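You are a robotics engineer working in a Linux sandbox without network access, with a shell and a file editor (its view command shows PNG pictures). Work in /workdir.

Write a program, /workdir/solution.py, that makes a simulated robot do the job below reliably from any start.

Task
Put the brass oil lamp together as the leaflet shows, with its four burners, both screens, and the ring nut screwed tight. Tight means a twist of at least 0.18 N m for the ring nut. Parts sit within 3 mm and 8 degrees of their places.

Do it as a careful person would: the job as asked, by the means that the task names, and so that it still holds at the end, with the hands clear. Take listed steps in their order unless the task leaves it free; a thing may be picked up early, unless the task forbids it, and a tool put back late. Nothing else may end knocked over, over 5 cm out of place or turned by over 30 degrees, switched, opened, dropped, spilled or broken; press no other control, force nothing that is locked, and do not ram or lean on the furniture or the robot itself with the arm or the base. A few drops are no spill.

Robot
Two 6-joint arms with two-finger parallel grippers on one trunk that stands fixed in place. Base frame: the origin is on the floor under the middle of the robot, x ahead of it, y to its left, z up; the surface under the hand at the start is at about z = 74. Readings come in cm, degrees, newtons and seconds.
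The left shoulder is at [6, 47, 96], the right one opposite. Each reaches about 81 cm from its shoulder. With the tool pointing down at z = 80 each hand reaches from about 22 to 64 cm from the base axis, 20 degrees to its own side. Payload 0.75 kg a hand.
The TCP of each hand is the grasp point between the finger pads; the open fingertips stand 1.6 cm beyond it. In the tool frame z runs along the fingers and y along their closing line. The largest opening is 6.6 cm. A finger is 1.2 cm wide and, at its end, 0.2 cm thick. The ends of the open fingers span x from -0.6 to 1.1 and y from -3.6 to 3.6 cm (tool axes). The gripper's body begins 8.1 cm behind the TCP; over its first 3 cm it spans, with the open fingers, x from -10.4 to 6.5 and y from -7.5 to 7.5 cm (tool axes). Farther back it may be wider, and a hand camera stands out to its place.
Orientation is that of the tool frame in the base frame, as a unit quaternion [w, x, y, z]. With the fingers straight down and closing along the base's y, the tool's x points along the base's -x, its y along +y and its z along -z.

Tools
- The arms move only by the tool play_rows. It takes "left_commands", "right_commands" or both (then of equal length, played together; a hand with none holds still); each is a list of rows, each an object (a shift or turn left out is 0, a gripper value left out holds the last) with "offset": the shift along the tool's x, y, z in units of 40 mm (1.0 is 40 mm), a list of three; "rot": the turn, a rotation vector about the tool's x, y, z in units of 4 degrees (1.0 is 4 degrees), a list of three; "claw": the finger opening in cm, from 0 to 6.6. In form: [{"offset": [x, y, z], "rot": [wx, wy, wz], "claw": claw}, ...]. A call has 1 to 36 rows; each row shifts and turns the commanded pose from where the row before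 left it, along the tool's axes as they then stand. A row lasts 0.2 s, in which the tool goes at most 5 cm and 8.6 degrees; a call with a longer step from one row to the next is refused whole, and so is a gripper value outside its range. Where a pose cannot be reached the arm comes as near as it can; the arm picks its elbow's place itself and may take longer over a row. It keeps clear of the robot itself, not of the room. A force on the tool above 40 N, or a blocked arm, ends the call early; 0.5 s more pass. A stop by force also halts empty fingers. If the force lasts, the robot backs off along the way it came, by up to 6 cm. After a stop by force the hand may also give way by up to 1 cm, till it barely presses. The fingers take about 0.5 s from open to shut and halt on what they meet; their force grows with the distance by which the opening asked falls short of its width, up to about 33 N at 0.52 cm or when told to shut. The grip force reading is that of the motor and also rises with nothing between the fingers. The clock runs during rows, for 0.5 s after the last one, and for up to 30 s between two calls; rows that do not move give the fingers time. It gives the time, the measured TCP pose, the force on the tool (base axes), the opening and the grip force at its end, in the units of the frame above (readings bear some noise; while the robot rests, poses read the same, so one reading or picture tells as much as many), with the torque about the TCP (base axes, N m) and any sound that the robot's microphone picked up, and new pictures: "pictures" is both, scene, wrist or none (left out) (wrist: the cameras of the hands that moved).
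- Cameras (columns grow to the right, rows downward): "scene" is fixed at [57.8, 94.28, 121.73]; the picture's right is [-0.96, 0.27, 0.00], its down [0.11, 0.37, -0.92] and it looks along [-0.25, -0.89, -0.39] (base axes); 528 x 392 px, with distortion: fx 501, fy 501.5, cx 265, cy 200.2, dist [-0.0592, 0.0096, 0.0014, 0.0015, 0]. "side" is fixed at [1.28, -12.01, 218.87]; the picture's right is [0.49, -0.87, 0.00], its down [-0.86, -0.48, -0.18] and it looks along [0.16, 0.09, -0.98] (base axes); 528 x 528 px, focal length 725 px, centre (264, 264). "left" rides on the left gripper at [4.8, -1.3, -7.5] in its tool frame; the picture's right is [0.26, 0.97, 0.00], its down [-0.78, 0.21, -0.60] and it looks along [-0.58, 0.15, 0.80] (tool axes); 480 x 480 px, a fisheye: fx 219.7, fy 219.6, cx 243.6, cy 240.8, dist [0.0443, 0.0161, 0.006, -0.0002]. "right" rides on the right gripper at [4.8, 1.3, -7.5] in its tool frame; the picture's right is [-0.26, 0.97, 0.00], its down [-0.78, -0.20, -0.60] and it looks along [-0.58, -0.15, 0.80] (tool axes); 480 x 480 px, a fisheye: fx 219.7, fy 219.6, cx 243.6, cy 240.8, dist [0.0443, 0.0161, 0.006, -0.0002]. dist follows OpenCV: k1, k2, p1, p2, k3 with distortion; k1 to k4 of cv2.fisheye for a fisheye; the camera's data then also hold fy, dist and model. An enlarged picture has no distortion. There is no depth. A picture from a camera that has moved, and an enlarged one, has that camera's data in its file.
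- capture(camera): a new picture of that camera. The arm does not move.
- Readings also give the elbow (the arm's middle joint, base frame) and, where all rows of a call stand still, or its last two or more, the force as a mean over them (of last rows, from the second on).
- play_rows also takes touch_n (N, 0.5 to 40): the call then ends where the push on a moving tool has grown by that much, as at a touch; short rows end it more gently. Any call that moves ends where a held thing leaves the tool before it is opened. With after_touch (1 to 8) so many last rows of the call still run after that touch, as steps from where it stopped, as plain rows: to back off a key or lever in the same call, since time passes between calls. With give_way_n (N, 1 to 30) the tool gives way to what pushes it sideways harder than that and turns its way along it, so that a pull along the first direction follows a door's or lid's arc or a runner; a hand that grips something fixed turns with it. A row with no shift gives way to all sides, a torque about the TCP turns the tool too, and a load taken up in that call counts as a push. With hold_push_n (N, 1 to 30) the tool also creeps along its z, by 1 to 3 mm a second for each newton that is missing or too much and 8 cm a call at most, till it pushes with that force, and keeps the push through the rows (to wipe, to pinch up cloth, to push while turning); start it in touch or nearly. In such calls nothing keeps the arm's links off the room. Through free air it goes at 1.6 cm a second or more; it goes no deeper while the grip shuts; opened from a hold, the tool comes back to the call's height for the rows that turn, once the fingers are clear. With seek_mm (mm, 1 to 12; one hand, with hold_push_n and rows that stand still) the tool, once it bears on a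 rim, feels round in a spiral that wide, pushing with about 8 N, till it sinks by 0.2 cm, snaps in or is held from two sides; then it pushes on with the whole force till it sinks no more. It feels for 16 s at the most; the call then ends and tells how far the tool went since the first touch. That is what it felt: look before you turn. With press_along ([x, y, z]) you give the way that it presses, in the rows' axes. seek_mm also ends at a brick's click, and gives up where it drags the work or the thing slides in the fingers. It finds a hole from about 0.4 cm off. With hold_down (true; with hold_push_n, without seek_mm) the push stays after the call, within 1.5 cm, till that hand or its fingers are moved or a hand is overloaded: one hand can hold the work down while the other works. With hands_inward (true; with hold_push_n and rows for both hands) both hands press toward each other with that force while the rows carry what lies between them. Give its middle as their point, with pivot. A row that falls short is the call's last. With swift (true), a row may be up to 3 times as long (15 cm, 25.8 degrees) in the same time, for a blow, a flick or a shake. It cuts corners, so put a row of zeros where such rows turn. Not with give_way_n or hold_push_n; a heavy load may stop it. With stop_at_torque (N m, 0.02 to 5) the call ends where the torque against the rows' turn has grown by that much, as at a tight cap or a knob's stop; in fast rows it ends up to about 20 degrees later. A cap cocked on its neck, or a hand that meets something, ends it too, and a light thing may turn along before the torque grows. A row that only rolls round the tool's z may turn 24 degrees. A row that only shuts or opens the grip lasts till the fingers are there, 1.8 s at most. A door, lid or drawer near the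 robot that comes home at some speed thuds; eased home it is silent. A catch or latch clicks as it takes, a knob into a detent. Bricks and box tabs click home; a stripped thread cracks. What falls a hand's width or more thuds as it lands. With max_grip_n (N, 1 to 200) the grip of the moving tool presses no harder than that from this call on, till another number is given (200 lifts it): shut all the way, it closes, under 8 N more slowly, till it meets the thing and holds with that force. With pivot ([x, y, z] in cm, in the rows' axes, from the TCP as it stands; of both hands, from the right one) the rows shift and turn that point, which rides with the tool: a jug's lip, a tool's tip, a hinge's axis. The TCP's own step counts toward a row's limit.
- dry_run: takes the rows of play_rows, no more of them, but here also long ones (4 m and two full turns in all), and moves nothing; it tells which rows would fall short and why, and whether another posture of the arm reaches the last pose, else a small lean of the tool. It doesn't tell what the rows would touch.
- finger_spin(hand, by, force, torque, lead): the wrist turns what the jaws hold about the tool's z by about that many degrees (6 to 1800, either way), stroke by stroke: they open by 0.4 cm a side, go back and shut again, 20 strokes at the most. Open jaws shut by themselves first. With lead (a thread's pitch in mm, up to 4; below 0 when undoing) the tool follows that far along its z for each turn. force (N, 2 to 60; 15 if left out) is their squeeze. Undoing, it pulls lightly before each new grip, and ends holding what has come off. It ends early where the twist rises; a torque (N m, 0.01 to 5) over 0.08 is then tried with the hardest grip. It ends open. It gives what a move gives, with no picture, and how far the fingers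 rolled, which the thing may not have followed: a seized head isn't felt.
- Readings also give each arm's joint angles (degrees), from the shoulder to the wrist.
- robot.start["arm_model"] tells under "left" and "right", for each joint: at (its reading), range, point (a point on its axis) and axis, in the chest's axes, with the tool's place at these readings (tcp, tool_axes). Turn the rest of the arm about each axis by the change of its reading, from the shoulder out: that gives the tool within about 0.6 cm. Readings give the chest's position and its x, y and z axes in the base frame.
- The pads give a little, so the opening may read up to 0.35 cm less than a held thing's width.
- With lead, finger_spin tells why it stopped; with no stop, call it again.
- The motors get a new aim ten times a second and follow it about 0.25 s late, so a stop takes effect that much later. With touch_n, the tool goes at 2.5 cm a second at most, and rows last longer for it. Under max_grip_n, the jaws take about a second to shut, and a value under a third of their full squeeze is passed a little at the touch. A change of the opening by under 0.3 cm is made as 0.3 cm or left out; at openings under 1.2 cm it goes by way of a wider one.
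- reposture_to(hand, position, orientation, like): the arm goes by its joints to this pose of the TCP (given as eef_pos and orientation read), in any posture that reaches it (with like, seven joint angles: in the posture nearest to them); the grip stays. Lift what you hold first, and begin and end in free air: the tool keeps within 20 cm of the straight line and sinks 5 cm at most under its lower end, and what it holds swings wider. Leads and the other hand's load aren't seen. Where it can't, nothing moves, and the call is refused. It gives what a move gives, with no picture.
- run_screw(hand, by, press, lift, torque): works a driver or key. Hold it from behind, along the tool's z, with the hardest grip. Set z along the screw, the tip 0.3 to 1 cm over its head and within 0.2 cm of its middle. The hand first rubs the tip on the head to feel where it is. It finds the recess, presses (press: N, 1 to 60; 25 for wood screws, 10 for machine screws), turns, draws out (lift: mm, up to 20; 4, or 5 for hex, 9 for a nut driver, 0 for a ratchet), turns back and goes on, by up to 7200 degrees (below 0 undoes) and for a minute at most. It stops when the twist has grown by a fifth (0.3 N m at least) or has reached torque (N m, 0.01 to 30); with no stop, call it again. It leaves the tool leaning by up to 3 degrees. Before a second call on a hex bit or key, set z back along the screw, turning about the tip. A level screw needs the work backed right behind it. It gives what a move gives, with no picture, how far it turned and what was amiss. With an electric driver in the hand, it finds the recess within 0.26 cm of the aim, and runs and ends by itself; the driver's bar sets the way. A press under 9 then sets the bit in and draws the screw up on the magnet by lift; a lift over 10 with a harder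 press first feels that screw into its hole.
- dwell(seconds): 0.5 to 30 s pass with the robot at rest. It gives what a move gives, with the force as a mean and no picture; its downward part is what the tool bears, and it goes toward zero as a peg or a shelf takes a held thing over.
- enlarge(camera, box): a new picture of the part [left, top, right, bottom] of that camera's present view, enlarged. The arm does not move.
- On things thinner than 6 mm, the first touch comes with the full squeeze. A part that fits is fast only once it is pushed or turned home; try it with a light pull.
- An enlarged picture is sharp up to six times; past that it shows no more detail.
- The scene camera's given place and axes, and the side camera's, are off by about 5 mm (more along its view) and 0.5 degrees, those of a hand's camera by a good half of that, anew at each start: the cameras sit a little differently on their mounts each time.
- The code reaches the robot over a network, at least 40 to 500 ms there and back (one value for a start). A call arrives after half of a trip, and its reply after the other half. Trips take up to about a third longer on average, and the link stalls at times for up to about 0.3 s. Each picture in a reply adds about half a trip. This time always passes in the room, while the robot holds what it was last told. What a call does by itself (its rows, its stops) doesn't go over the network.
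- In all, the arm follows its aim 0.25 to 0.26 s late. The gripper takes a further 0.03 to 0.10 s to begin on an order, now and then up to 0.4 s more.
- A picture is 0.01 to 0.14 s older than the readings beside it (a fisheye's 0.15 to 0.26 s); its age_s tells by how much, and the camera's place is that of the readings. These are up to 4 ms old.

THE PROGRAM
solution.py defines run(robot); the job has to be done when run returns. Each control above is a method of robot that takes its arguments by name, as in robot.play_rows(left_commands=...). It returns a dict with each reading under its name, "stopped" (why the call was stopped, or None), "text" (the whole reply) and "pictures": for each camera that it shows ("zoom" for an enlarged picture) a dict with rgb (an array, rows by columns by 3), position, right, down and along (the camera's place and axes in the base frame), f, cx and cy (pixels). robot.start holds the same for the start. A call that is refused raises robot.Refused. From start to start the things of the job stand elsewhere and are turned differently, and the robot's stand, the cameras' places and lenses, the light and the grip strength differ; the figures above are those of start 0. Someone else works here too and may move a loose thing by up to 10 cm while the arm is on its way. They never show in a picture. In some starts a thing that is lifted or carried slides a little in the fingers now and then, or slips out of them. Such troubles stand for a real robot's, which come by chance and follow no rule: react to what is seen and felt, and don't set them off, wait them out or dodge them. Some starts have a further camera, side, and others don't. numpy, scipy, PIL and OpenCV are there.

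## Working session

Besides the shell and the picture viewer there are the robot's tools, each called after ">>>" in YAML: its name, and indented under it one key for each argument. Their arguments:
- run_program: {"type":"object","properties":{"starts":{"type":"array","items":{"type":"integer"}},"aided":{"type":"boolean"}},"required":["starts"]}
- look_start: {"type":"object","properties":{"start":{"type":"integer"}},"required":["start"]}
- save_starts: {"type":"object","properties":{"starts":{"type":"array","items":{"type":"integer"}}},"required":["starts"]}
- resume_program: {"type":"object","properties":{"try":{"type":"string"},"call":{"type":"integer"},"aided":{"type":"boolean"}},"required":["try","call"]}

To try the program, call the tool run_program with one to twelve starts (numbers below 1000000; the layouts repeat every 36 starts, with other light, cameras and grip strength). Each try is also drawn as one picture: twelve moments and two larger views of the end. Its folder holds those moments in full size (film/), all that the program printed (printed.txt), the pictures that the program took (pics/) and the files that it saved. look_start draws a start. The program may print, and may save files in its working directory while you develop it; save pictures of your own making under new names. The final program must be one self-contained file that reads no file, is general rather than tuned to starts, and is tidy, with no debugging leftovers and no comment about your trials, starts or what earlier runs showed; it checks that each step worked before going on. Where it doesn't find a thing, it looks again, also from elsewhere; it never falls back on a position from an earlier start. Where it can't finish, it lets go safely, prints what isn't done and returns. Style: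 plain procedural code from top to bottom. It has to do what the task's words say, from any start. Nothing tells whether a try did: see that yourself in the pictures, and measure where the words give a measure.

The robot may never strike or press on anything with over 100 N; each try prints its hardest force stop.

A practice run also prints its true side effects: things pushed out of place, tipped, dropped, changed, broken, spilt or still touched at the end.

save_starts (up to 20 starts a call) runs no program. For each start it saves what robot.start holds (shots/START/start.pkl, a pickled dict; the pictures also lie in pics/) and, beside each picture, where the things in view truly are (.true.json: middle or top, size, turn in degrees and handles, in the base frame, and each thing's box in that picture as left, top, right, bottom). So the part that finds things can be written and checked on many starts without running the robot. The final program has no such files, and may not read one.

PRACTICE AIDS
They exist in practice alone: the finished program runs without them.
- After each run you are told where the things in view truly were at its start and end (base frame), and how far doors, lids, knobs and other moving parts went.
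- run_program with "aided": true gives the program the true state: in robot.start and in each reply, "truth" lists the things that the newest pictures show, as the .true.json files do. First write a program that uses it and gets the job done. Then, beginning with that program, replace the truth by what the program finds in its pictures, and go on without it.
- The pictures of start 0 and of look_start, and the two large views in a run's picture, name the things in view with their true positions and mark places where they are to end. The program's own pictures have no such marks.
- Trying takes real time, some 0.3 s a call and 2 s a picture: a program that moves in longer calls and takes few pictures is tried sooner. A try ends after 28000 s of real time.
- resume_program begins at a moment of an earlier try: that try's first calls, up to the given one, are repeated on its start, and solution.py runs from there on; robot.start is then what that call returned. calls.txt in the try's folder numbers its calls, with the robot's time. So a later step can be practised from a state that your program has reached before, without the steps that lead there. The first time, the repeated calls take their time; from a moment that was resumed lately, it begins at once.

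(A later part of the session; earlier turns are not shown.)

>>> run_program:
  starts: [86,2064,2068,2071,2019,2041]
  aided: true

```text
start 86: the program ran to its end; ended at 1267 s after 847 calls; force stops 0; side effects: none; picture: runs/051_start86/film.png
truly, at the start (base frame, cm): lamp foot middle [56.7, 7.6, 84.5], turned 32.0 degrees; baluster stem middle [35.4, 6.1, 76.2], turned -138.0 degrees; drip dish middle [41.9, 43.4, 75.2], turned -173.0 degrees; oil font middle [56.3, 26.3, 76.1], turned 0.0 degrees; wick burner middle [43.4, 17.0, 75.6], turned -112.0 degrees; wick burner middle [60.0, -28.2, 75.6], turned 155.0 degrees; wick burner middle [43.9, 9.9, 75.6], turned 102.0 degrees; wick burner middle [61.2, -6.1, 75.6], turned -76.0 degrees; copper lid middle [65.9, 37.5, 74.9], turned -61.0 degrees; screen bracket middle [49.4, -22.4, 74.7], turned 169.0 degrees; ball spacer middle [36.4, -24.4, 75.4], turned -69.0 degrees; green screen middle [47.5, -8.8, 78.2], turned -98.0 degrees; green screen middle [46.6, -14.8, 78.2], turned -98.0 degrees; ring nut middle [54.6, -6.8, 74.9], turned 124.0 degrees; burner holder middle [41.4, -10.7, 74.8], turned -98.0 degrees
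truly, at the end (base frame, cm): lamp foot middle [34.4, 6.4, 84.5], turned 32.0 degrees; baluster stem middle [34.4, 6.4, 78.8], turned 41.0 degrees; drip dish middle [34.3, 6.3, 82.3], turned -159.0 degrees; oil font middle [34.4, 6.4, 85.6], turned -18.0 degrees; wick burner middle [39.9, 9.2, 87.1], turned -114.0 degrees; wick burner middle [28.9, 3.5, 87.1], turned -163.0 degrees; wick burner middle [31.6, 11.9, 87.1], turned 85.0 degrees; wick burner middle [37.3, 0.9, 87.1], turned -64.0 degrees; copper lid middle [34.4, 6.4, 88.6], turned -106.0 degrees; screen bracket middle [34.4, 6.4, 90.2], turned 162.0 degrees; ball spacer middle [34.4, 6.4, 92.3], turned -100.0 degrees; green screen middle [41.4, 4.1, 93.4], turned -18.0 degrees; green screen middle [27.3, 8.7, 93.4], turned -18.0 degrees; ring nut middle [34.3, 6.4, 96.7], turned 142.0 degrees
the lamp is put together
t 1266.5 pics 442 cpu 358

start 2064: the program ran to its end; ended at 1516 s after 883 calls; force stops 1, the hardest at 40 N; side effects: none; picture: runs/051_start2064/film.png
truly, at the start (base frame, cm): lamp foot middle [38.8, 3.8, 84.5], turned 42.0 degrees; baluster stem middle [58.2, 0.8, 76.2], turned -23.0 degrees; drip dish middle [41.1, 29.6, 75.2], turned 93.0 degrees; oil font middle [69.8, 24.2, 76.1], turned 76.0 degrees; wick burner middle [61.5, -36.0, 75.6], turned -3.0 degrees; wick burner middle [59.0, -17.2, 75.6], turned -46.0 degrees; wick burner middle [65.4, -27.6, 75.6], turned -149.0 degrees; wick burner middle [36.4, -35.9, 75.6], turned 100.0 degrees; copper lid middle [57.4, 27.5, 74.9], turned -72.0 degrees; screen bracket middle [52.9, -10.2, 74.7], turned 91.0 degrees; ball spacer middle [30.2, -26.1, 75.4], turned -65.0 degrees; green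 screen middle [49.0, -23.8, 78.2], turned -91.0 degrees; green screen middle [48.8, -29.8, 78.2], turned -91.0 degrees; ring nut middle [65.8, -10.3, 74.9], turned 34.0 degrees; burner holder middle [43.1, -26.4, 74.8], turned -91.0 degrees
truly, at the end (base frame, cm): lamp foot middle [34.6, -6.9, 84.5], turned 42.0 degrees; baluster stem middle [34.6, -6.9, 78.8], turned 37.0 degrees; drip dish middle [34.6, -6.9, 82.3], turned -58.0 degrees; oil font middle [34.6, -6.9, 85.6], turned 75.0 degrees; wick burner middle [37.7, -12.2, 87.1], turned 26.0 degrees; wick burner middle [31.5, -1.5, 87.1], turned -62.0 degrees; wick burner middle [29.2, -10.0, 87.1], turned -102.0 degrees; wick burner middle [39.9, -3.7, 87.1], turned -178.0 degrees; copper lid middle [34.6, -6.9, 88.6], turned -118.0 degrees; screen bracket middle [34.5, -6.9, 90.2], turned -15.0 degrees; ball spacer middle [34.6, -6.9, 92.3], turned 9.0 degrees; green screen middle [41.9, -8.9, 93.4], turned -15.0 degrees; green screen middle [27.1, -4.9, 93.4], turned -15.0 degrees; ring nut middle [34.5, -6.9, 96.7], turned -169.0 degrees; burner holder middle [43.1, -26.4, 74.8], turned -92.0 degrees
the arm was stopped: stopped in row 11 (left hand): the force on the tool passed its limit at 40 N (the readings are from after the stop); the commanded pose is now the measured one
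the lamp is put together
t 1515.1 pics 465 cpu 272

start 2068: the program ran to its end; ended at 1355 s after 852 calls; force stops 0; side effects: none; picture: runs/051_start2068/film.png
truly, at the start (base frame, cm): lamp foot middle [39.2, 9.0, 84.5], turned -101.0 degrees; baluster stem middle [41.9, -11.6, 76.2], turned -93.0 degrees; drip dish middle [40.1, 35.5, 75.2], turned -23.0 degrees; oil font middle [58.6, 12.6, 76.1], turned -65.0 degrees; wick burner middle [50.0, -0.9, 75.6], turned 57.0 degrees; wick burner middle [58.5, -12.4, 75.6], turned 161.0 degrees; wick burner middle [39.2, -37.1, 75.6], turned 90.0 degrees; wick burner middle [47.7, -9.1, 75.6], turned -79.0 degrees; copper lid middle [59.4, 34.1, 74.9], turned -81.0 degrees; screen bracket middle [52.0, -40.4, 74.7], turned -29.0 degrees; ball spacer middle [34.4, -34.2, 75.4], turned -3.0 degrees; green screen middle [55.9, -21.6, 78.2], turned -98.0 degrees; green screen middle [55.0, -27.6, 78.2], turned -98.0 degrees; ring nut middle [58.5, -4.6, 74.9], turned 132.0 degrees; burner holder middle [49.8, -23.6, 74.8], turned -98.0 degrees
truly, at the end (base frame, cm): lamp foot middle [34.8, -5.1, 84.5], turned -102.0 degrees; baluster stem middle [34.8, -5.1, 78.8], turned 98.0 degrees; drip dish middle [34.8, -5.1, 82.3], turned 8.0 degrees; oil font middle [34.8, -5.1, 85.6], turned -105.0 degrees; wick burner middle [31.7, 0.2, 87.1], turned 88.0 degrees; wick burner middle [29.5, -8.2, 87.1], turned -170.0 degrees; wick burner middle [37.9, -10.5, 87.1], turned 165.0 degrees; wick burner middle [40.1, -2.1, 87.1], turned -48.0 degrees; copper lid middle [34.8, -5.1, 88.6], turned -126.0 degrees; screen bracket middle [34.8, -5.1, 90.2], turned -15.0 degrees; ball spacer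 middle [34.8, -5.1, 92.3], turned 56.0 degrees; green screen middle [42.0, -7.1, 93.4], turned -15.0 degrees; green screen middle [27.4, -3.1, 93.4], turned -15.0 degrees; ring nut middle [34.7, -5.1, 96.7], turned -172.0 degrees; burner holder middle [49.8, -23.6, 74.8], turned -98.0 degrees
the lamp is put together
t 1354.8 pics 452 cpu 305

start 2071: the program ran to its end; ended at 1338 s after 833 calls; force stops 0; side effects: none; picture: runs/051_start2071/film.png
truly, at the start (base frame, cm): lamp foot middle [40.6, 7.7, 84.5], turned 23.0 degrees; baluster stem middle [29.6, 20.0, 76.2], turned -74.0 degrees; drip dish middle [38.0, 41.6, 75.2], turned 6.0 degrees; oil font middle [48.8, 23.3, 76.1], turned 1.0 degrees; wick burner middle [37.2, 21.3, 75.6], turned 175.0 degrees; wick burner middle [52.9, -15.3, 75.6], turned -104.0 degrees; wick burner middle [58.5, -16.7, 75.6], turned -100.0 degrees; wick burner middle [45.1, -24.0, 75.6], turned -56.0 degrees; copper lid middle [52.7, 47.4, 74.9], turned -55.0 degrees; screen bracket middle [52.2, 0.0, 74.7], turned 85.0 degrees; ball spacer middle [38.3, -23.0, 75.4], turned -75.0 degrees; green screen middle [42.6, -5.9, 78.2], turned -90.0 degrees; green screen middle [42.7, -11.9, 78.2], turned -90.0 degrees; ring nut middle [27.7, -32.4, 74.9], turned -111.0 degrees; burner holder middle [36.9, -8.7, 74.8], turned -90.0 degrees; leaflet middle [71.6, 14.4, 87.3], turned -103.0 degrees
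truly, at the end (base frame, cm): lamp foot middle [32.6, 9.1, 84.5], turned 23.0 degrees; baluster stem middle [32.6, 9.1, 78.8], turned -58.0 degrees; drip dish middle [32.6, 9.2, 82.3], turned 92.0 degrees; oil font middle [32.6, 9.2, 85.6], turned -30.0 degrees; wick burner middle [31.0, 15.1, 87.1], turned -176.0 degrees; wick burner middle [38.6, 10.8, 87.1], turned -97.0 degrees; wick burner middle [34.2, 3.1, 87.1], turned -55.0 degrees; wick burner middle [26.6, 7.6, 87.1], turned -1.0 degrees; copper lid middle [32.6, 9.1, 88.6], turned -115.0 degrees; screen bracket middle [32.6, 9.2, 90.2], turned 150.0 degrees; ball spacer middle [32.6, 9.1, 92.3], turned -90.0 degrees; green screen middle [26.1, 12.9, 93.4], turned -30.0 degrees; green screen middle [39.1, 5.4, 93.4], turned -30.0 degrees; ring nut middle [32.5, 9.2, 96.7], turned 170.0 degrees
the arm was stopped: stopped in row 5 (right hand): the held thing left the tool; the commanded pose is now the measured one
the lamp is put together
t 1337.2 pics 448 cpu 309

start 2019: the program ran to its end; ended at 1508 s after 951 calls; force stops 0; side effects: none; picture: runs/051_start2019/film.png
truly, at the start (base frame, cm): lamp foot middle [51.1, 3.4, 84.5], turned 95.0 degrees; baluster stem middle [32.9, 10.8, 76.2], turned -15.0 degrees; drip dish middle [40.3, 28.8, 75.2], turned 91.0 degrees; oil font middle [57.5, 24.9, 76.1], turned -175.0 degrees; wick burner middle [39.6, -27.3, 75.6], turned -131.0 degrees; wick burner middle [37.0, -3.8, 75.6], turned 69.0 degrees; wick burner middle [39.3, 0.6, 75.6], turned 55.0 degrees; wick burner middle [62.2, 5.5, 75.6], turned 108.0 degrees; copper lid middle [65.0, 42.0, 74.9], turned -75.0 degrees; screen bracket middle [57.1,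 -17.1, 74.7], turned 95.0 degrees; ball spacer middle [30.5, 1.4, 75.4], turned 170.0 degrees; green screen middle [48.7, -10.4, 78.2], turned -87.0 degrees; green screen middle [49.1, -16.3, 78.2], turned -87.0 degrees; ring nut middle [48.8, -25.8, 74.9], turned 89.0 degrees; burner holder middle [43.1, -13.4, 74.8], turned -87.0 degrees
truly, at the end (base frame, cm): lamp foot middle [36.3, 12.6, 84.5], turned 93.0 degrees; baluster stem middle [36.4, 12.6, 78.8], turned -79.0 degrees; drip dish middle [36.3, 12.6, 82.3], turned 118.0 degrees; oil font middle [36.3, 12.6, 85.6], turned 145.0 degrees; wick burner middle [42.4, 13.7, 87.1], turned 1.0 degrees; wick burner middle [30.3, 11.4, 87.1], turned 92.0 degrees; wick burner middle [37.4, 6.4, 87.1], turned 59.0 degrees; wick burner middle [35.3, 18.6, 87.1], turned 58.0 degrees; copper lid middle [36.3, 12.6, 88.6], turned -123.0 degrees; screen bracket middle [36.4, 12.6, 90.2], turned 145.0 degrees; ball spacer middle [36.3, 12.6, 92.3], turned -163.0 degrees; green screen middle [30.2, 17.0, 93.4], turned -35.0 degrees; green screen middle [42.5, 8.3, 93.4], turned -35.0 degrees; ring nut middle [36.3, 12.7, 96.7], turned 66.0 degrees; burner holder middle [43.2, -13.3, 74.8], turned -86.0 degrees
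the lamp is put together
t 1506.9 pics 511 cpu 366

start 2041: the program ran to its end; ended at 1316 s after 858 calls; force stops 0; side effects: none; picture: runs/051_start2041/film.png
truly, at the start (base frame, cm): lamp foot middle [50.4, 5.7, 84.5], turned 125.0 degrees; baluster stem middle [30.3, 6.6, 76.2], turned -2.0 degrees; drip dish middle [37.0, 34.7, 75.2], turned -10.0 degrees; oil font middle [58.0, 28.8, 76.1], turned -18.0 degrees; wick burner middle [36.7, -24.4, 75.6], turned 39.0 degrees; wick burner middle [47.6, -32.5, 75.6], turned -17.0 degrees; wick burner middle [44.0, 22.0, 75.6], turned -77.0 degrees; wick burner middle [41.5, -29.3, 75.6], turned -147.0 degrees; copper lid middle [65.3, 40.1, 74.9], turned -76.0 degrees; screen bracket middle [36.7, -39.4, 74.7], turned 33.0 degrees; ball spacer middle [63.1, -10.3, 75.4], turned -44.0 degrees; green screen middle [55.2, -15.3, 78.2], turned -93.0 degrees; green screen middle [54.9, -21.3, 78.2], turned -93.0 degrees; ring nut middle [33.9, -11.0, 74.9], turned 98.0 degrees; burner holder middle [49.3, -17.7, 74.8], turned -93.0 degrees
truly, at the end (base frame, cm): lamp foot middle [34.2, 6.7, 84.5], turned 126.0 degrees; baluster stem middle [34.2, 6.7, 78.8], turned 147.0 degrees; drip dish middle [34.2, 6.7, 82.3], turned -175.0 degrees; oil font middle [34.2, 6.8, 85.6], turned -14.0 degrees; wick burner middle [39.5, 10.0, 87.1], turned 24.0 degrees; wick burner middle [28.8, 3.6, 87.1], turned 29.0 degrees; wick burner middle [31.0, 12.1, 87.1], turned -105.0 degrees; wick burner middle [37.3, 1.4, 87.1], turned -93.0 degrees; copper lid middle [34.2, 6.8, 88.6], turned -136.0 degrees; screen bracket middle [34.2, 6.8, 90.2], turned -14.0 degrees; ball spacer middle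 [34.2, 6.7, 92.3], turned -44.0 degrees; green screen middle [41.2, 5.0, 93.4], turned -14.0 degrees; green screen middle [26.9, 8.6, 93.4], turned -14.0 degrees; ring nut middle [34.1, 6.7, 96.7], turned -173.0 degrees; burner holder middle [49.3, -17.7, 74.8], turned -93.0 degrees
the lamp is put together
t 1315.2 pics 455 cpu 339
```

```bash
cd /workdir; cat dev/endchk.py | head -40; python dev/endchk.py runs/051_* 2>&1 | tail -30; grep -n -i -B12 -A12 "passed its limit" runs/051_start2064/log.txt | cut -c1-220 | head -70
```

```text
import sys,re
for run in sys.argv[1:]:
    L=open(f'/workdir/runs/{run}/log.txt').read()
    tr=re.findall(r'== TROUBLE (.*)',L); 
    tail=L[L.rfind('left offsets'):]
    y={}
    for l in tail.split('\n'):
        m=re.match(r'\s*[\d.]+ (font|bracket) .* yaw (\S+) tilt \S+ .*true .* yaw (\S+) tilt',l)
        if m: y[m[1]]=(float(m[2]),float(m[3]))
    d=None
    if len(y)==2: d=((y['bracket'][1]-y['font'][1]+45)%90-45, (y['bracket'][0]-y['font'][0])%90-45)
    print(run,'bracket off true/believed',d and '%.0f %.1f'%d,'stops',L.count('STOPPED')-len(re.findall('STOPPED.*(torque|twist)',L)),tr)
Traceback (most recent call last):
  File "/workdir/dev/endchk.py", line 3, in <module>
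    L=open(f'/workdir/runs/{run}/log.txt').read()
      ~~~~^^^^^^^^^^^^^^^^^^^^^^^^^^^^^^^^
FileNotFoundError: [Errno 2] No such file or directory: '/workdir/runs/runs/051_start2019/log.txt'
545- 381.4   fit f213 pic 130 left font: e0.77 f0.99 s0.5 n203
546- 381.4      -> font at [70.1  23.86 74.  ] moved [-0.04 -0.   -0.  ] [0.   0.01 0.12] true [69.8, 24.2, 76.1] yaw 76.0 tilt 0 err [ 0.3  -0.34 -0.  ]
547- 384.1   move left call 219 [69.75 23.99 83.67] az -15 tilt 40 miss [0.04 0.02 0.08] 0.3 F [4.0, -0.5, 4.3] w 6.41
548- 386.1   move left call 220 [69.54 24.03 81.43] az -15 tilt 40 miss [-0.17  0.07 -0.16] 0.6 F [-2.6, 1.3, 2.7] w 6.41
549- 386.1   fit f214 pic 131 left font: e0.78 f0.98 s0.1 n303
550- 386.1      -> font at [70.09 23.86 74.  ] moved [-0.01 -0.    0.  ] [-0.   -0.    0.01] true [69.8, 24.2, 76.1] yaw 76.0 tilt 0 err [ 0.3  -0.34 -0.  ]
551- 388.4   move left call 222 [69.72 24.01 80.05] az -15 tilt 40 miss [ 0.02  0.05 -0.04] 0.2 F [-13.8, 6.0, 4.0] w 6.41
552- 388.4   fit f215 pic 132 left font: e0.77 f0.99 s0.3 n298
553- 388.4      -> font at [70.1  23.86 74.  ] moved [0. 0. 0.] [ 0.   -0.   -0.01] true [69.8, 24.2, 76.1] yaw 76.0 tilt 0 err [ 0.3  -0.34 -0.  ]
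554- 390.5   move left call 224 [69.74 23.95 79.48] az -15 tilt 40 miss [ 0.03 -0.02 -0.01] 0.2 F [-13.0, 5.7, 4.0] w 6.41
555- 391.7   move left call 225 [69.71 23.89 79.25] az -15 tilt 40 miss [ 0.01 -0.08  0.11] 0.3 F [4.7, -1.9, 3.1] w 6.41
556- 393.4   jaws left 0 -> 4.37 31.1 [-5.1, 2.2, 4.6]
557: 396.4 STOPPED stopped in row 11 (left hand): the force on the tool passed its limit at 40 N (the readings are from after the stop); the commanded pose is now the measured one
558- 396.4   move left call 227 [65.16 25.6  79.27] az -15 tilt 38 miss [ 0.24 -0.06 -3.96] 2.1 F [-14.1, 5.1, 0.1] w 4.37
559: 396.4 < move TROUBLE the arm was stopped: stopped in row 11 (left hand): the force on the tool passed its limit at 40 N (the readings are from after the stop); the commanded pose is now the measured one
560: 396.4 == TROUBLE the arm was stopped: stopped in row 11 (left hand): the force on the tool passed its limit at 40 N (the readings are from after the stop); the commanded pose is now the measured one
561- 396.4 > free_hand left
562- 399.3 > take_command left
563- 400.4   move left call 229 [65.56 25.53 85.22] az -15 tilt 41 miss [ 1.17 -0.44  1.94] 2.8 F [15.9, -5.7, -9.1] w 4.37
564- 400.4 > take_command left
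565- 407.0   move left call 231 [46.44 13.27 83.46] az 14 tilt 40 miss [ 0.15 -0.13  0.25] 0.2 F [0.3, -1.8, -0.4] w 4.37
566- 407.0 > set_down left font
567- 409.2   move left call 232 [46.27 13.37 81.34] az 14 tilt 40 miss [-0.02 -0.02  0.12] 0.3 F [-0.2, -1.2, -0.6] w 4.37
568- 411.2   move left call 233 [46.34 13.34 80.01] az 15 tilt 40 miss [ 0.05 -0.05  0.  ] 0.2 F [-8.0, 9.3, 0.9] w 4.37
569- 412.9   move left call 234 [46.32 13.31 79.32] az 14 tilt 40 miss [ 0.04 -0.08  0.1 ] 0.5 F [1.6, -2.9, 1.8] w 4.37
570- 412.9 > let_go left font
571- 414.1   jaws left 5.4 -> 5.37 0.0 [-4.8, 6.2, 3.0]
572- 416.3   move left call 236 [43.82 12.63 82.34] az 14 tilt 41 miss [ 0.01 -0.04 -0.01] 0.3 F [6.2, -9.0, -5.8] w 5.37
```

```bash
cd /workdir; cat src/f_plan.py
```

```text
# ---------------------------------------------------------------- choosing grips and places

PAD = np.array([0.39, 0, 1.1])        # the middle between the pads, in the tool frame
# For each part: the height on its axis at which it is gripped, its width there, and the tilt of the tool that suits it.
GRIPS = {"foot": (6.5, 0.78, 55), "stem": (1.9, 3.58, 55), "dish": (1.7, 2.8, 50), "font": (4.0, 4.4, 35),
         "lid": (0.95, 4.8, 30), "bracket": (1.0, 2.4, 30), "spacer": (1.45, 2.78, 35), "burner": (2.0, 1.6, 30),
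         "screen": (4.6, 0.4, 20), "nut": (3.9, 4.23, 20)}
# A part that has fallen over may also be taken lengthwise, the nut by its ring's wall: the height and width for that.
LENGTHWISE = {"stem": (2.25, 4.5), "spacer": (1.35, 2.7), "burner": (1.6, 3.2), "nut": (5.67, 0.69)}
SCREEN_WIDTH = 5.55
SEATS = {"stem": 2.55, "dish": 7.05, "font": 9.48, "lid": 13.66, "bracket": 15.46, "spacer": 16.96, "nut": 20.38}
NUT_HOME, PITCH = 19.66, 0.125   # the nut's seat is the start of the thread; it is screwed down to here
SOCKET, SLOT = frame((SOCKET_RADIUS, 0, 2.0)), frame((SLOT_RADIUS, 0, 0.3)) @ turned(90)
YAWS = range(0, 360, 15)
TRIED = []   # the hand and the tool's pose of each grip so far: if a part is still there, another grip is preferred


def nearest_hand(point):
    return min(HANDS, key=lambda hand: length(point - SHOULDER[hand]))


def girth(name, grip):
    """How wide a part is between the pads when it has this pose in the tool."""
    if abs(grip[1, 2]) > 0.9:
        return LENGTHWISE[kind(name)][1]
    return SCREEN_WIDTH if kind(name) == "screen" and abs(grip[1, 0]) > 0.7 else GRIPS[kind(name)][1]


def opening(name, part, grip):
    return min(OPEN, girth(name, grip) + (2 if upright(part) or name == "nut" and girth(name, grip) > 1 else 1.3))


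def grips(name, part):
    """Poses of the tool, its jaws level, that take a part at a pose, each with what speaks against it."""
    height, _, best = GRIPS[kind(name)]
    along, azimuths, askew, tilts = 0, (0, 180), [0], range(-45, 70, 5)
    if not upright(part):
        along, best = heading(part[:3, 2]), None
        askew = [0] + [90] * (kind(name) in LENGTHWISE) + [-50, -25, 25, 50] * (name == "nut")
    elif kind(name) in ("screen", "nut"):
        along = heading(part[:3, 1 if name == "nut" else 0])
    elif kind(name) == "bracket":
        along, askew = heading(part[:3, 0]), [-30, -15, 0, 15, 30]
    else:
        azimuths, tilts = YAWS, range(0, 70, 5)
    floor = bottom(kind(name), part) - 0.15
    for azimuth in azimuths:
        for turn in askew:
            spot = apply(part, (0, 0, LENGTHWISE[kind(name)][0] if turn == 90 else height))
            for tilt in tilts:
                axes = pointing(along + azimuth + turn, tilt)
                tips = spot[2] - 0.5 * np.abs(axes[2]).sum()
                cost = min(8, (turn / 20) ** 2) + (0 if best is None else ((tilt - best) / 30) ** 2)
                yield cost, raised(frame(spot - axes @ PAD, axes), max(0, floor - tips))


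def short_of(name, tool, distance):
    """Where the tool is some way before its grip: above it or, for the foot's tall rod, drawn back."""
    return tool @ frame((0, 0, -distance)) if name == "foot" else raised(tool, distance)


def posture_cost(hand, tool, rise, name):
    """How strained the arm is with a part at a pose and some way above it."""
    postures = [joints_for(hand, short_of(name, tool, distance)) for distance in (0, rise)]
    if postures[0] is None or postures[1] is None or np.abs(postures[0] - postures[1]).max() > 1.2:
        return np.inf
    too_far = overreach(hand, postures[0], name) if name in HEAVY else 0
    return 2 * sum(strain(q) for q in postures) + (too_far / 2) ** 2


def crowding(hand, tool, width, points):
    """How hemmed in an arm is at a pose, and its hand on the way down to it."""
    gap = clearance(hand, joints_for(hand, tool), width, points)
    if gap < 0.25:
        return np.inf
    gaps = np.array([gap, min(hand_distance(raised(tool, height), width, points) for height in (0, 3.5))])
    return (np.maximum(0, 2.5 - gaps) ** 2).sum() / 2 + 20 * max(0, 0.7 - gaps.min()) + 50 * (gaps.min() < 0.25)


def around(name, part):
    """What a hand has to keep clear of when it holds a part at a pose: not what lies just under the part."""
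    points, (height, width, _) = obstacles(without=[name]), GRIPS[kind(name)]
    own = SHAPES[kind(name)]["cloud"]
    points = np.r_[points, apply(part, own[own[:, 2] > height + 4])]
    offsets = points - apply(part, (0, 0, height))
    under = (offsets[:, 2] < -0.6) | (points[:, 2] < bottom(kind(name), part) + 0.15)
    return points[~under | (np.hypot(offsets[:, 0], offsets[:, 1]) > (width / 2 + 2.5 if upright(part) else 6))]


def goal_pose(goal):
    return pose_of(goal["parent"]) @ goal["pose"]


def best_goal(name, hand, grip, goals, memory, hover=3):
    """The cost and the goal at which a part with this pose in the tool is put most easily."""
    ranked, best, ungrip = [], (np.inf, None), inverse(grip)
    for goal in goals:
        tool = goal_pose(goal) @ ungrip
        if abs(tool[2, 1]) > 0.9:   # one finger would lie under the part
            continue
        key = (hand, (np.round(tool * 50) + 0.0).tobytes())
        if key not in memory:
            memory[key] = [posture_cost(hand, tool, goal["rise"] + hover, name), None]
        ranked.append((goal["cost"] + memory[key][0], key, tool, goal))
    for cost, key, tool, goal in sorted(ranked, key=lambda entry: entry[0]):
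        if cost >= best[0]:
            break
        if memory[key][1] is None:
            place = goal_pose(goal)[:3, 3].round(1).tobytes()
            if place not in memory:
                memory[place] = around(name, goal_pose(goal))
            memory[key][1] = crowding(hand, tool, min(OPEN, girth(name, grip) + 0.8), memory[place])
        best = min(best, (cost + memory[key][1], goal), key=lambda entry: entry[0])
    return best


def plan(name, goals, part=None):
    """The cost, the hand and the part's pose in its tool with which a part gets to one of the goals most easily."""
    part = pose_of(name) if part is None else part
    points, memory, best = around(name, part), {}, (np.inf, None, None)
    ranked = [(cost + posture_cost(hand, tool, 7, name), hand, tool)
              for cost, tool in grips(name, part) for hand in HANDS]
    for cost, hand, tool in sorted(ranked, key=lambda entry: entry[0]):
        if cost + min(goal["cost"] for goal in goals) >= best[0]:
            break
        grip = inverse(tool) @ part
        cost += crowding(hand, tool, opening(name, part, grip), points)
        cost += sum(2.5 for other, pose in TRIED
                    if other == hand and (np.abs(tool - pose) < (0.4, 0.4, 0.4, 1.6)).all())
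        if cost < best[0]:
            best = min(best, (cost + best_goal(name, hand, grip, goals, memory)[0], hand, grip), key=lambda e: e[0])
    return best


def goal(parent, pose, rise, cost=0.0):
    """A pose in the parent's frame that a part reaches by coming straight down from a rise above it."""
    return {"parent": parent, "pose": pose, "rise": rise, "cost": cost}


def on_rod(part, yaw, cost=0.0):
    return goal("foot", raised(turned(yaw), SEATS[part]), ROD_TOP - SEATS[part], cost)


def in_slot(hole, cost=0.0):
    return [goal("bracket", hole @ turned(yaw), 1.1, cost) for yaw in (0, 180)]


def free_holes(parent, first, count):
    taken = [NODES[name]["pose"][:3, 3] for name in things() if NODES[name]["parent"] == parent]
    holes = [turned(360 * k / count) @ first for k in range(count)]
    return [hole for hole in holes if all(length(hole[:3, 3] - place) > 2 for place in taken)]


def imagine_lamp(site, yaw, without=()):
    """For planning, let the lamp stand at a site, without screens, its bracket at a yaw. Gives what undoes it."""
    foot = frame(site, pose_of("foot")[:3, :3])
    poses = {"foot": foot, **{part: foot @ on_rod(part, yaw + 45 * (part == "font"))["pose"] for part in SEATS}}
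    poses.update({"burner %d" % (k + 1): poses["font"] @ turned(90 * k) @ SOCKET for k in range(4)})
    before = {name: NODES[name] for name in poses if name not in without}
    NODES.update({name: {**node, "parent": None, "pose": poses[name]} for name, node in before.items()})
    return before


def screens_cost(site, yaw):
    """How hard it will be to set the screens with the lamp at a site and its bracket at a yaw."""
    before = imagine_lamp(site, yaw)
    slots = [in_slot(turned(end) @ SLOT) for end in (0, 180)]
    cost = sum(min(20, plan(name, goals)[0]) for goals in slots for name in ("screen 1", "screen 2")) / 2
    NODES.update(before)
    return cost


def bracket_cost(yaw):
    direct = plan("bracket", [on_rod("bracket", yaw + turn) for turn in (0, 180)])[0]
    return min(10, direct) / 2 + screens_cost(pose_of("foot")[:3, 3], yaw)


def seats(name):
    """The goals that a part has on the lamp."""
    part = kind(name)
    if part == "burner":
        return [goal("font", hole @ turned(yaw), 1.1) for hole in free_holes("font", SOCKET, 4) for yaw in YAWS]
    if part == "screen":
        holes, other = free_holes("bracket", SLOT, 2), "screen 2" if name == "screen 1" else "screen 1"
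        costs = [min(30, plan(other, in_slot(hole))[0]) for hole in holes[::-1]] if len(holes) == 2 else [0]
        return [target for hole, cost in zip(holes, costs) for target in in_slot(hole, cost)]
    if part == "font":
        costs = np.array([bracket_cost(yaw + 45) for yaw in range(0, 180, 15)]).reshape(2, 6).min(0)
        return [on_rod(part, yaw, costs[yaw % 90 // 15]) for yaw in YAWS]
    if part == "bracket":
        yaws = heading(NODES["font"]["pose"][:3, 0]) + np.array([45, 135])
        costs = [screens_cost(pose_of("foot")[:3, 3], yaw) for yaw in yaws]
        return [on_rod(part, yaw + turn, cost) for yaw, cost in zip(yaws, costs) for turn in (0, 180)]
    return [on_rod(part, yaw) for yaw in YAWS]


def table_places(radius):
    """A grid of places on which a radius is well on the table, and their distances from the two shoulders."""
    places = np.array([(x, y, TABLE) for x in np.arange(pose_of("table")[0, 3] + radius + 1.5, 58, 1.5)
                       for y in np.arange(-60, 61, 1.5)])
    return places, np.array([np.hypot(*(places - SHOULDER[hand])[:, :2].T) for hand in HANDS])


def from_track(points, start, ends):
    """For each straight track from a start to one of the ends, how far points lie beside it or ahead of it."""
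    offsets, ways = (points - start)[:, :2], (ends - start)[:, :2]
    shares = offsets @ ways.T / ((ways ** 2).sum(1) + 1e-9)
    distances = np.linalg.norm(offsets[:, None] - np.clip(shares, 0, 1)[..., None] * ways, axis=2)
    return np.where(shares > 0, distances, 99)


def spread_out(places, costs, spacing, count):
    """The numbers of the cheapest places that lie some way apart."""
    chosen, costs = [], costs.copy()
    while len(chosen) < count and costs.min() < 60:
        chosen.append(costs.argmin())
        costs[np.linalg.norm(places - places[chosen[-1]], axis=1) < spacing] = np.inf
    return chosen


def lamp_site():
    """Where to slide the foot so that both arms reach it, one from straight above, and the parts in the way."""
    foot = pose_of("foot")[:3, 3]
    places, reaches = table_places(6.2)
    places, reaches = np.r_[[foot], places], np.c_[[length((foot - SHOULDER[hand])[:2]) for hand in HANDS], reaches]
    costs = (np.maximum(0, [reaches.min(0) - 49.5, (reaches.max(0) - 62) / 3, (31 - places[:, 0]) / 3]) ** 2).sum(0)
    costs[1:] += 3
    blocking = {}
    for name in set(things()) - {"foot"}:
        points = cloud_of(name)[::4]
        room = np.linalg.norm(points[:, None, :2] - places[:, :2], axis=2).min(0)
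        late = kind(name) not in ("stem", "dish", "holder")   # taken when the dish already hangs over the table
        blocking[name] = (room < (9.5 if late else 6.5)) | (from_track(points, foot, places).min(0) < 7.2)
        moving = {"holder": 99, "leaflet": 99, "screen": 99, "burner": 3, "nut": 3}.get(kind(name), 2)
        costs += np.where(blocking[name], moving, (np.maximum(0, (13 if late else 8) - room) / 2.5) ** 2)
    best = (np.inf, 0)
    for i in spread_out(places, costs, 2.5, 10):
        if costs[i] < best[0]:
            best = min(best, (costs[i] + min(screens_cost(places[i], yaw) for yaw in range(0, 180, 30)), i))
    site, blockers = places[best[1]], [name for name in blocking if blocking[name][best[1]]]
    for name in set(loose_things()) - {"foot", "stem", "dish", "screen 1", "screen 2", *blockers}:
        if length(pose_of(name)[:3, 3] - site) < 22:
            before = imagine_lamp(site, 0, [name, "bracket"])
            if plan(name, [goal(None, pose_of(name), 1)])[0] > 10:
                blockers.append(name)
            NODES.update(before)
    return site, sorted(blockers, key=lambda name: length(pose_of(name)[:3, 3] - foot))


def stopovers(name, site, onward=(), lying=False):
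    """Goals on the table, clear of the lamp's way to its site, at which a part can be taken anew for onward goals."""
    part, foot, goals = kind(name), pose_of("foot")[:3, 3], []
    lying = part in LEANS and (lying or not upright(pose_of(name)))
    radius = SHAPES[part]["radius"] if lying else np.linalg.norm(SHAPES[part]["vertices"][:, :2], axis=1).max()
    places, reaches = table_places(radius)
    points = obstacles(without=[name])
    room = np.array([np.hypot(*(points - place)[:, :2].T).min() for place in places]) - radius
    to_lamp = np.minimum(from_track(places, foot, np.array([site]))[:, 0] + 5, np.linalg.norm(places - site, axis=1))
    taker = HANDS.index(NODES[name]["parent"] or nearest_hand(pose_of(name)[:3, 3]))
    costs = (np.maximum(0, [(5 - room) / 2, (reaches.min(0) - 52) / 4, (36 - reaches.min(0)) / 3,
                            (27 - places[:, 0]) / 3, (reaches[taker] - 62) / 3,
                            (radius + (9 if onward else 15) - to_lamp) / 1.5]) ** 2).sum(0)
    costs += reaches.max(0) / (12 if onward else 30) + 99 * (room < 1.2)
    for i in spread_out(places, costs, 6, 14):
        if part != "screen":
            further = plan(name, onward, resting(part, 0, 0, places[i]))[0] if onward else 0
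            goals += [goal(None, resting(part, 0, yaw, places[i]), 1, costs[i] + min(further, 15 if lying else np.inf))
                      for yaw in range(0, 360, 20)]
        away = heading(places[i] - SHOULDER[nearest_hand(places[i])])
        for turn in range(0, 360, 45) if lying else []:   # at worst it is only laid down, best across the arm
            pose = resting(part, LEANS[part][1], away + turn, places[i])
            further = min(40, plan(name, onward, pose)[0]) + 10 if part == "screen" and onward else 20 + turn % 180 / 15
            goals.append(goal(None, pose, 1, costs[i] + further))
    return goals


def as_held(name, pose):
    """A pose on the table, at the place and yaw of another, in which a part leans as it does now."""
    axes = rot_z(np.radians(heading(pose[:3, 0]))) @ pose_of(name)[:3, :3]
    return frame((*pose[:2, 3], TABLE - bottom(kind(name), frame(axes=axes))), axes)


def next_goals(name):
    """A part's seats, and stopovers too where the direct way is awkward."""
    goals = seats(name)
    if (kind(name) == "screen" and upright(pose_of(name))
            or plan(name, goals)[0] < min(goal["cost"] for goal in goals) + 7):
        return goals
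    if name == "bracket" and upright(pose_of(name)):   # its stopover is the rod, on which it sits askew for the time
        askew = [on_rod(name, yaw) for yaw in YAWS]
        return goals + [{**other, "cost": 6 + plan(name, goals, goal_pose(other))[0], "askew": True} for other in askew]
    return goals + stopovers(name, pose_of("foot")[:3, 3], goals)


def in_the_way(name):
    """The nearest loose part that hems another in and can be moved aside, with the goals for it."""
    points = cloud_of(name)[::8, None]
    gaps = {other: np.linalg.norm(points - cloud_of(other)[::8], axis=2).min()
            for other in loose_things() if other not in (name, "foot")}
    for other in sorted(gaps, key=gaps.get):
        goals = stopovers(other, pose_of("foot")[:3, 3]) if gaps[other] < 6 else []
        if goals and plan(other, goals)[1] is not None:
            return other, goals
    raise Trouble("no hand can take the " + name)
```

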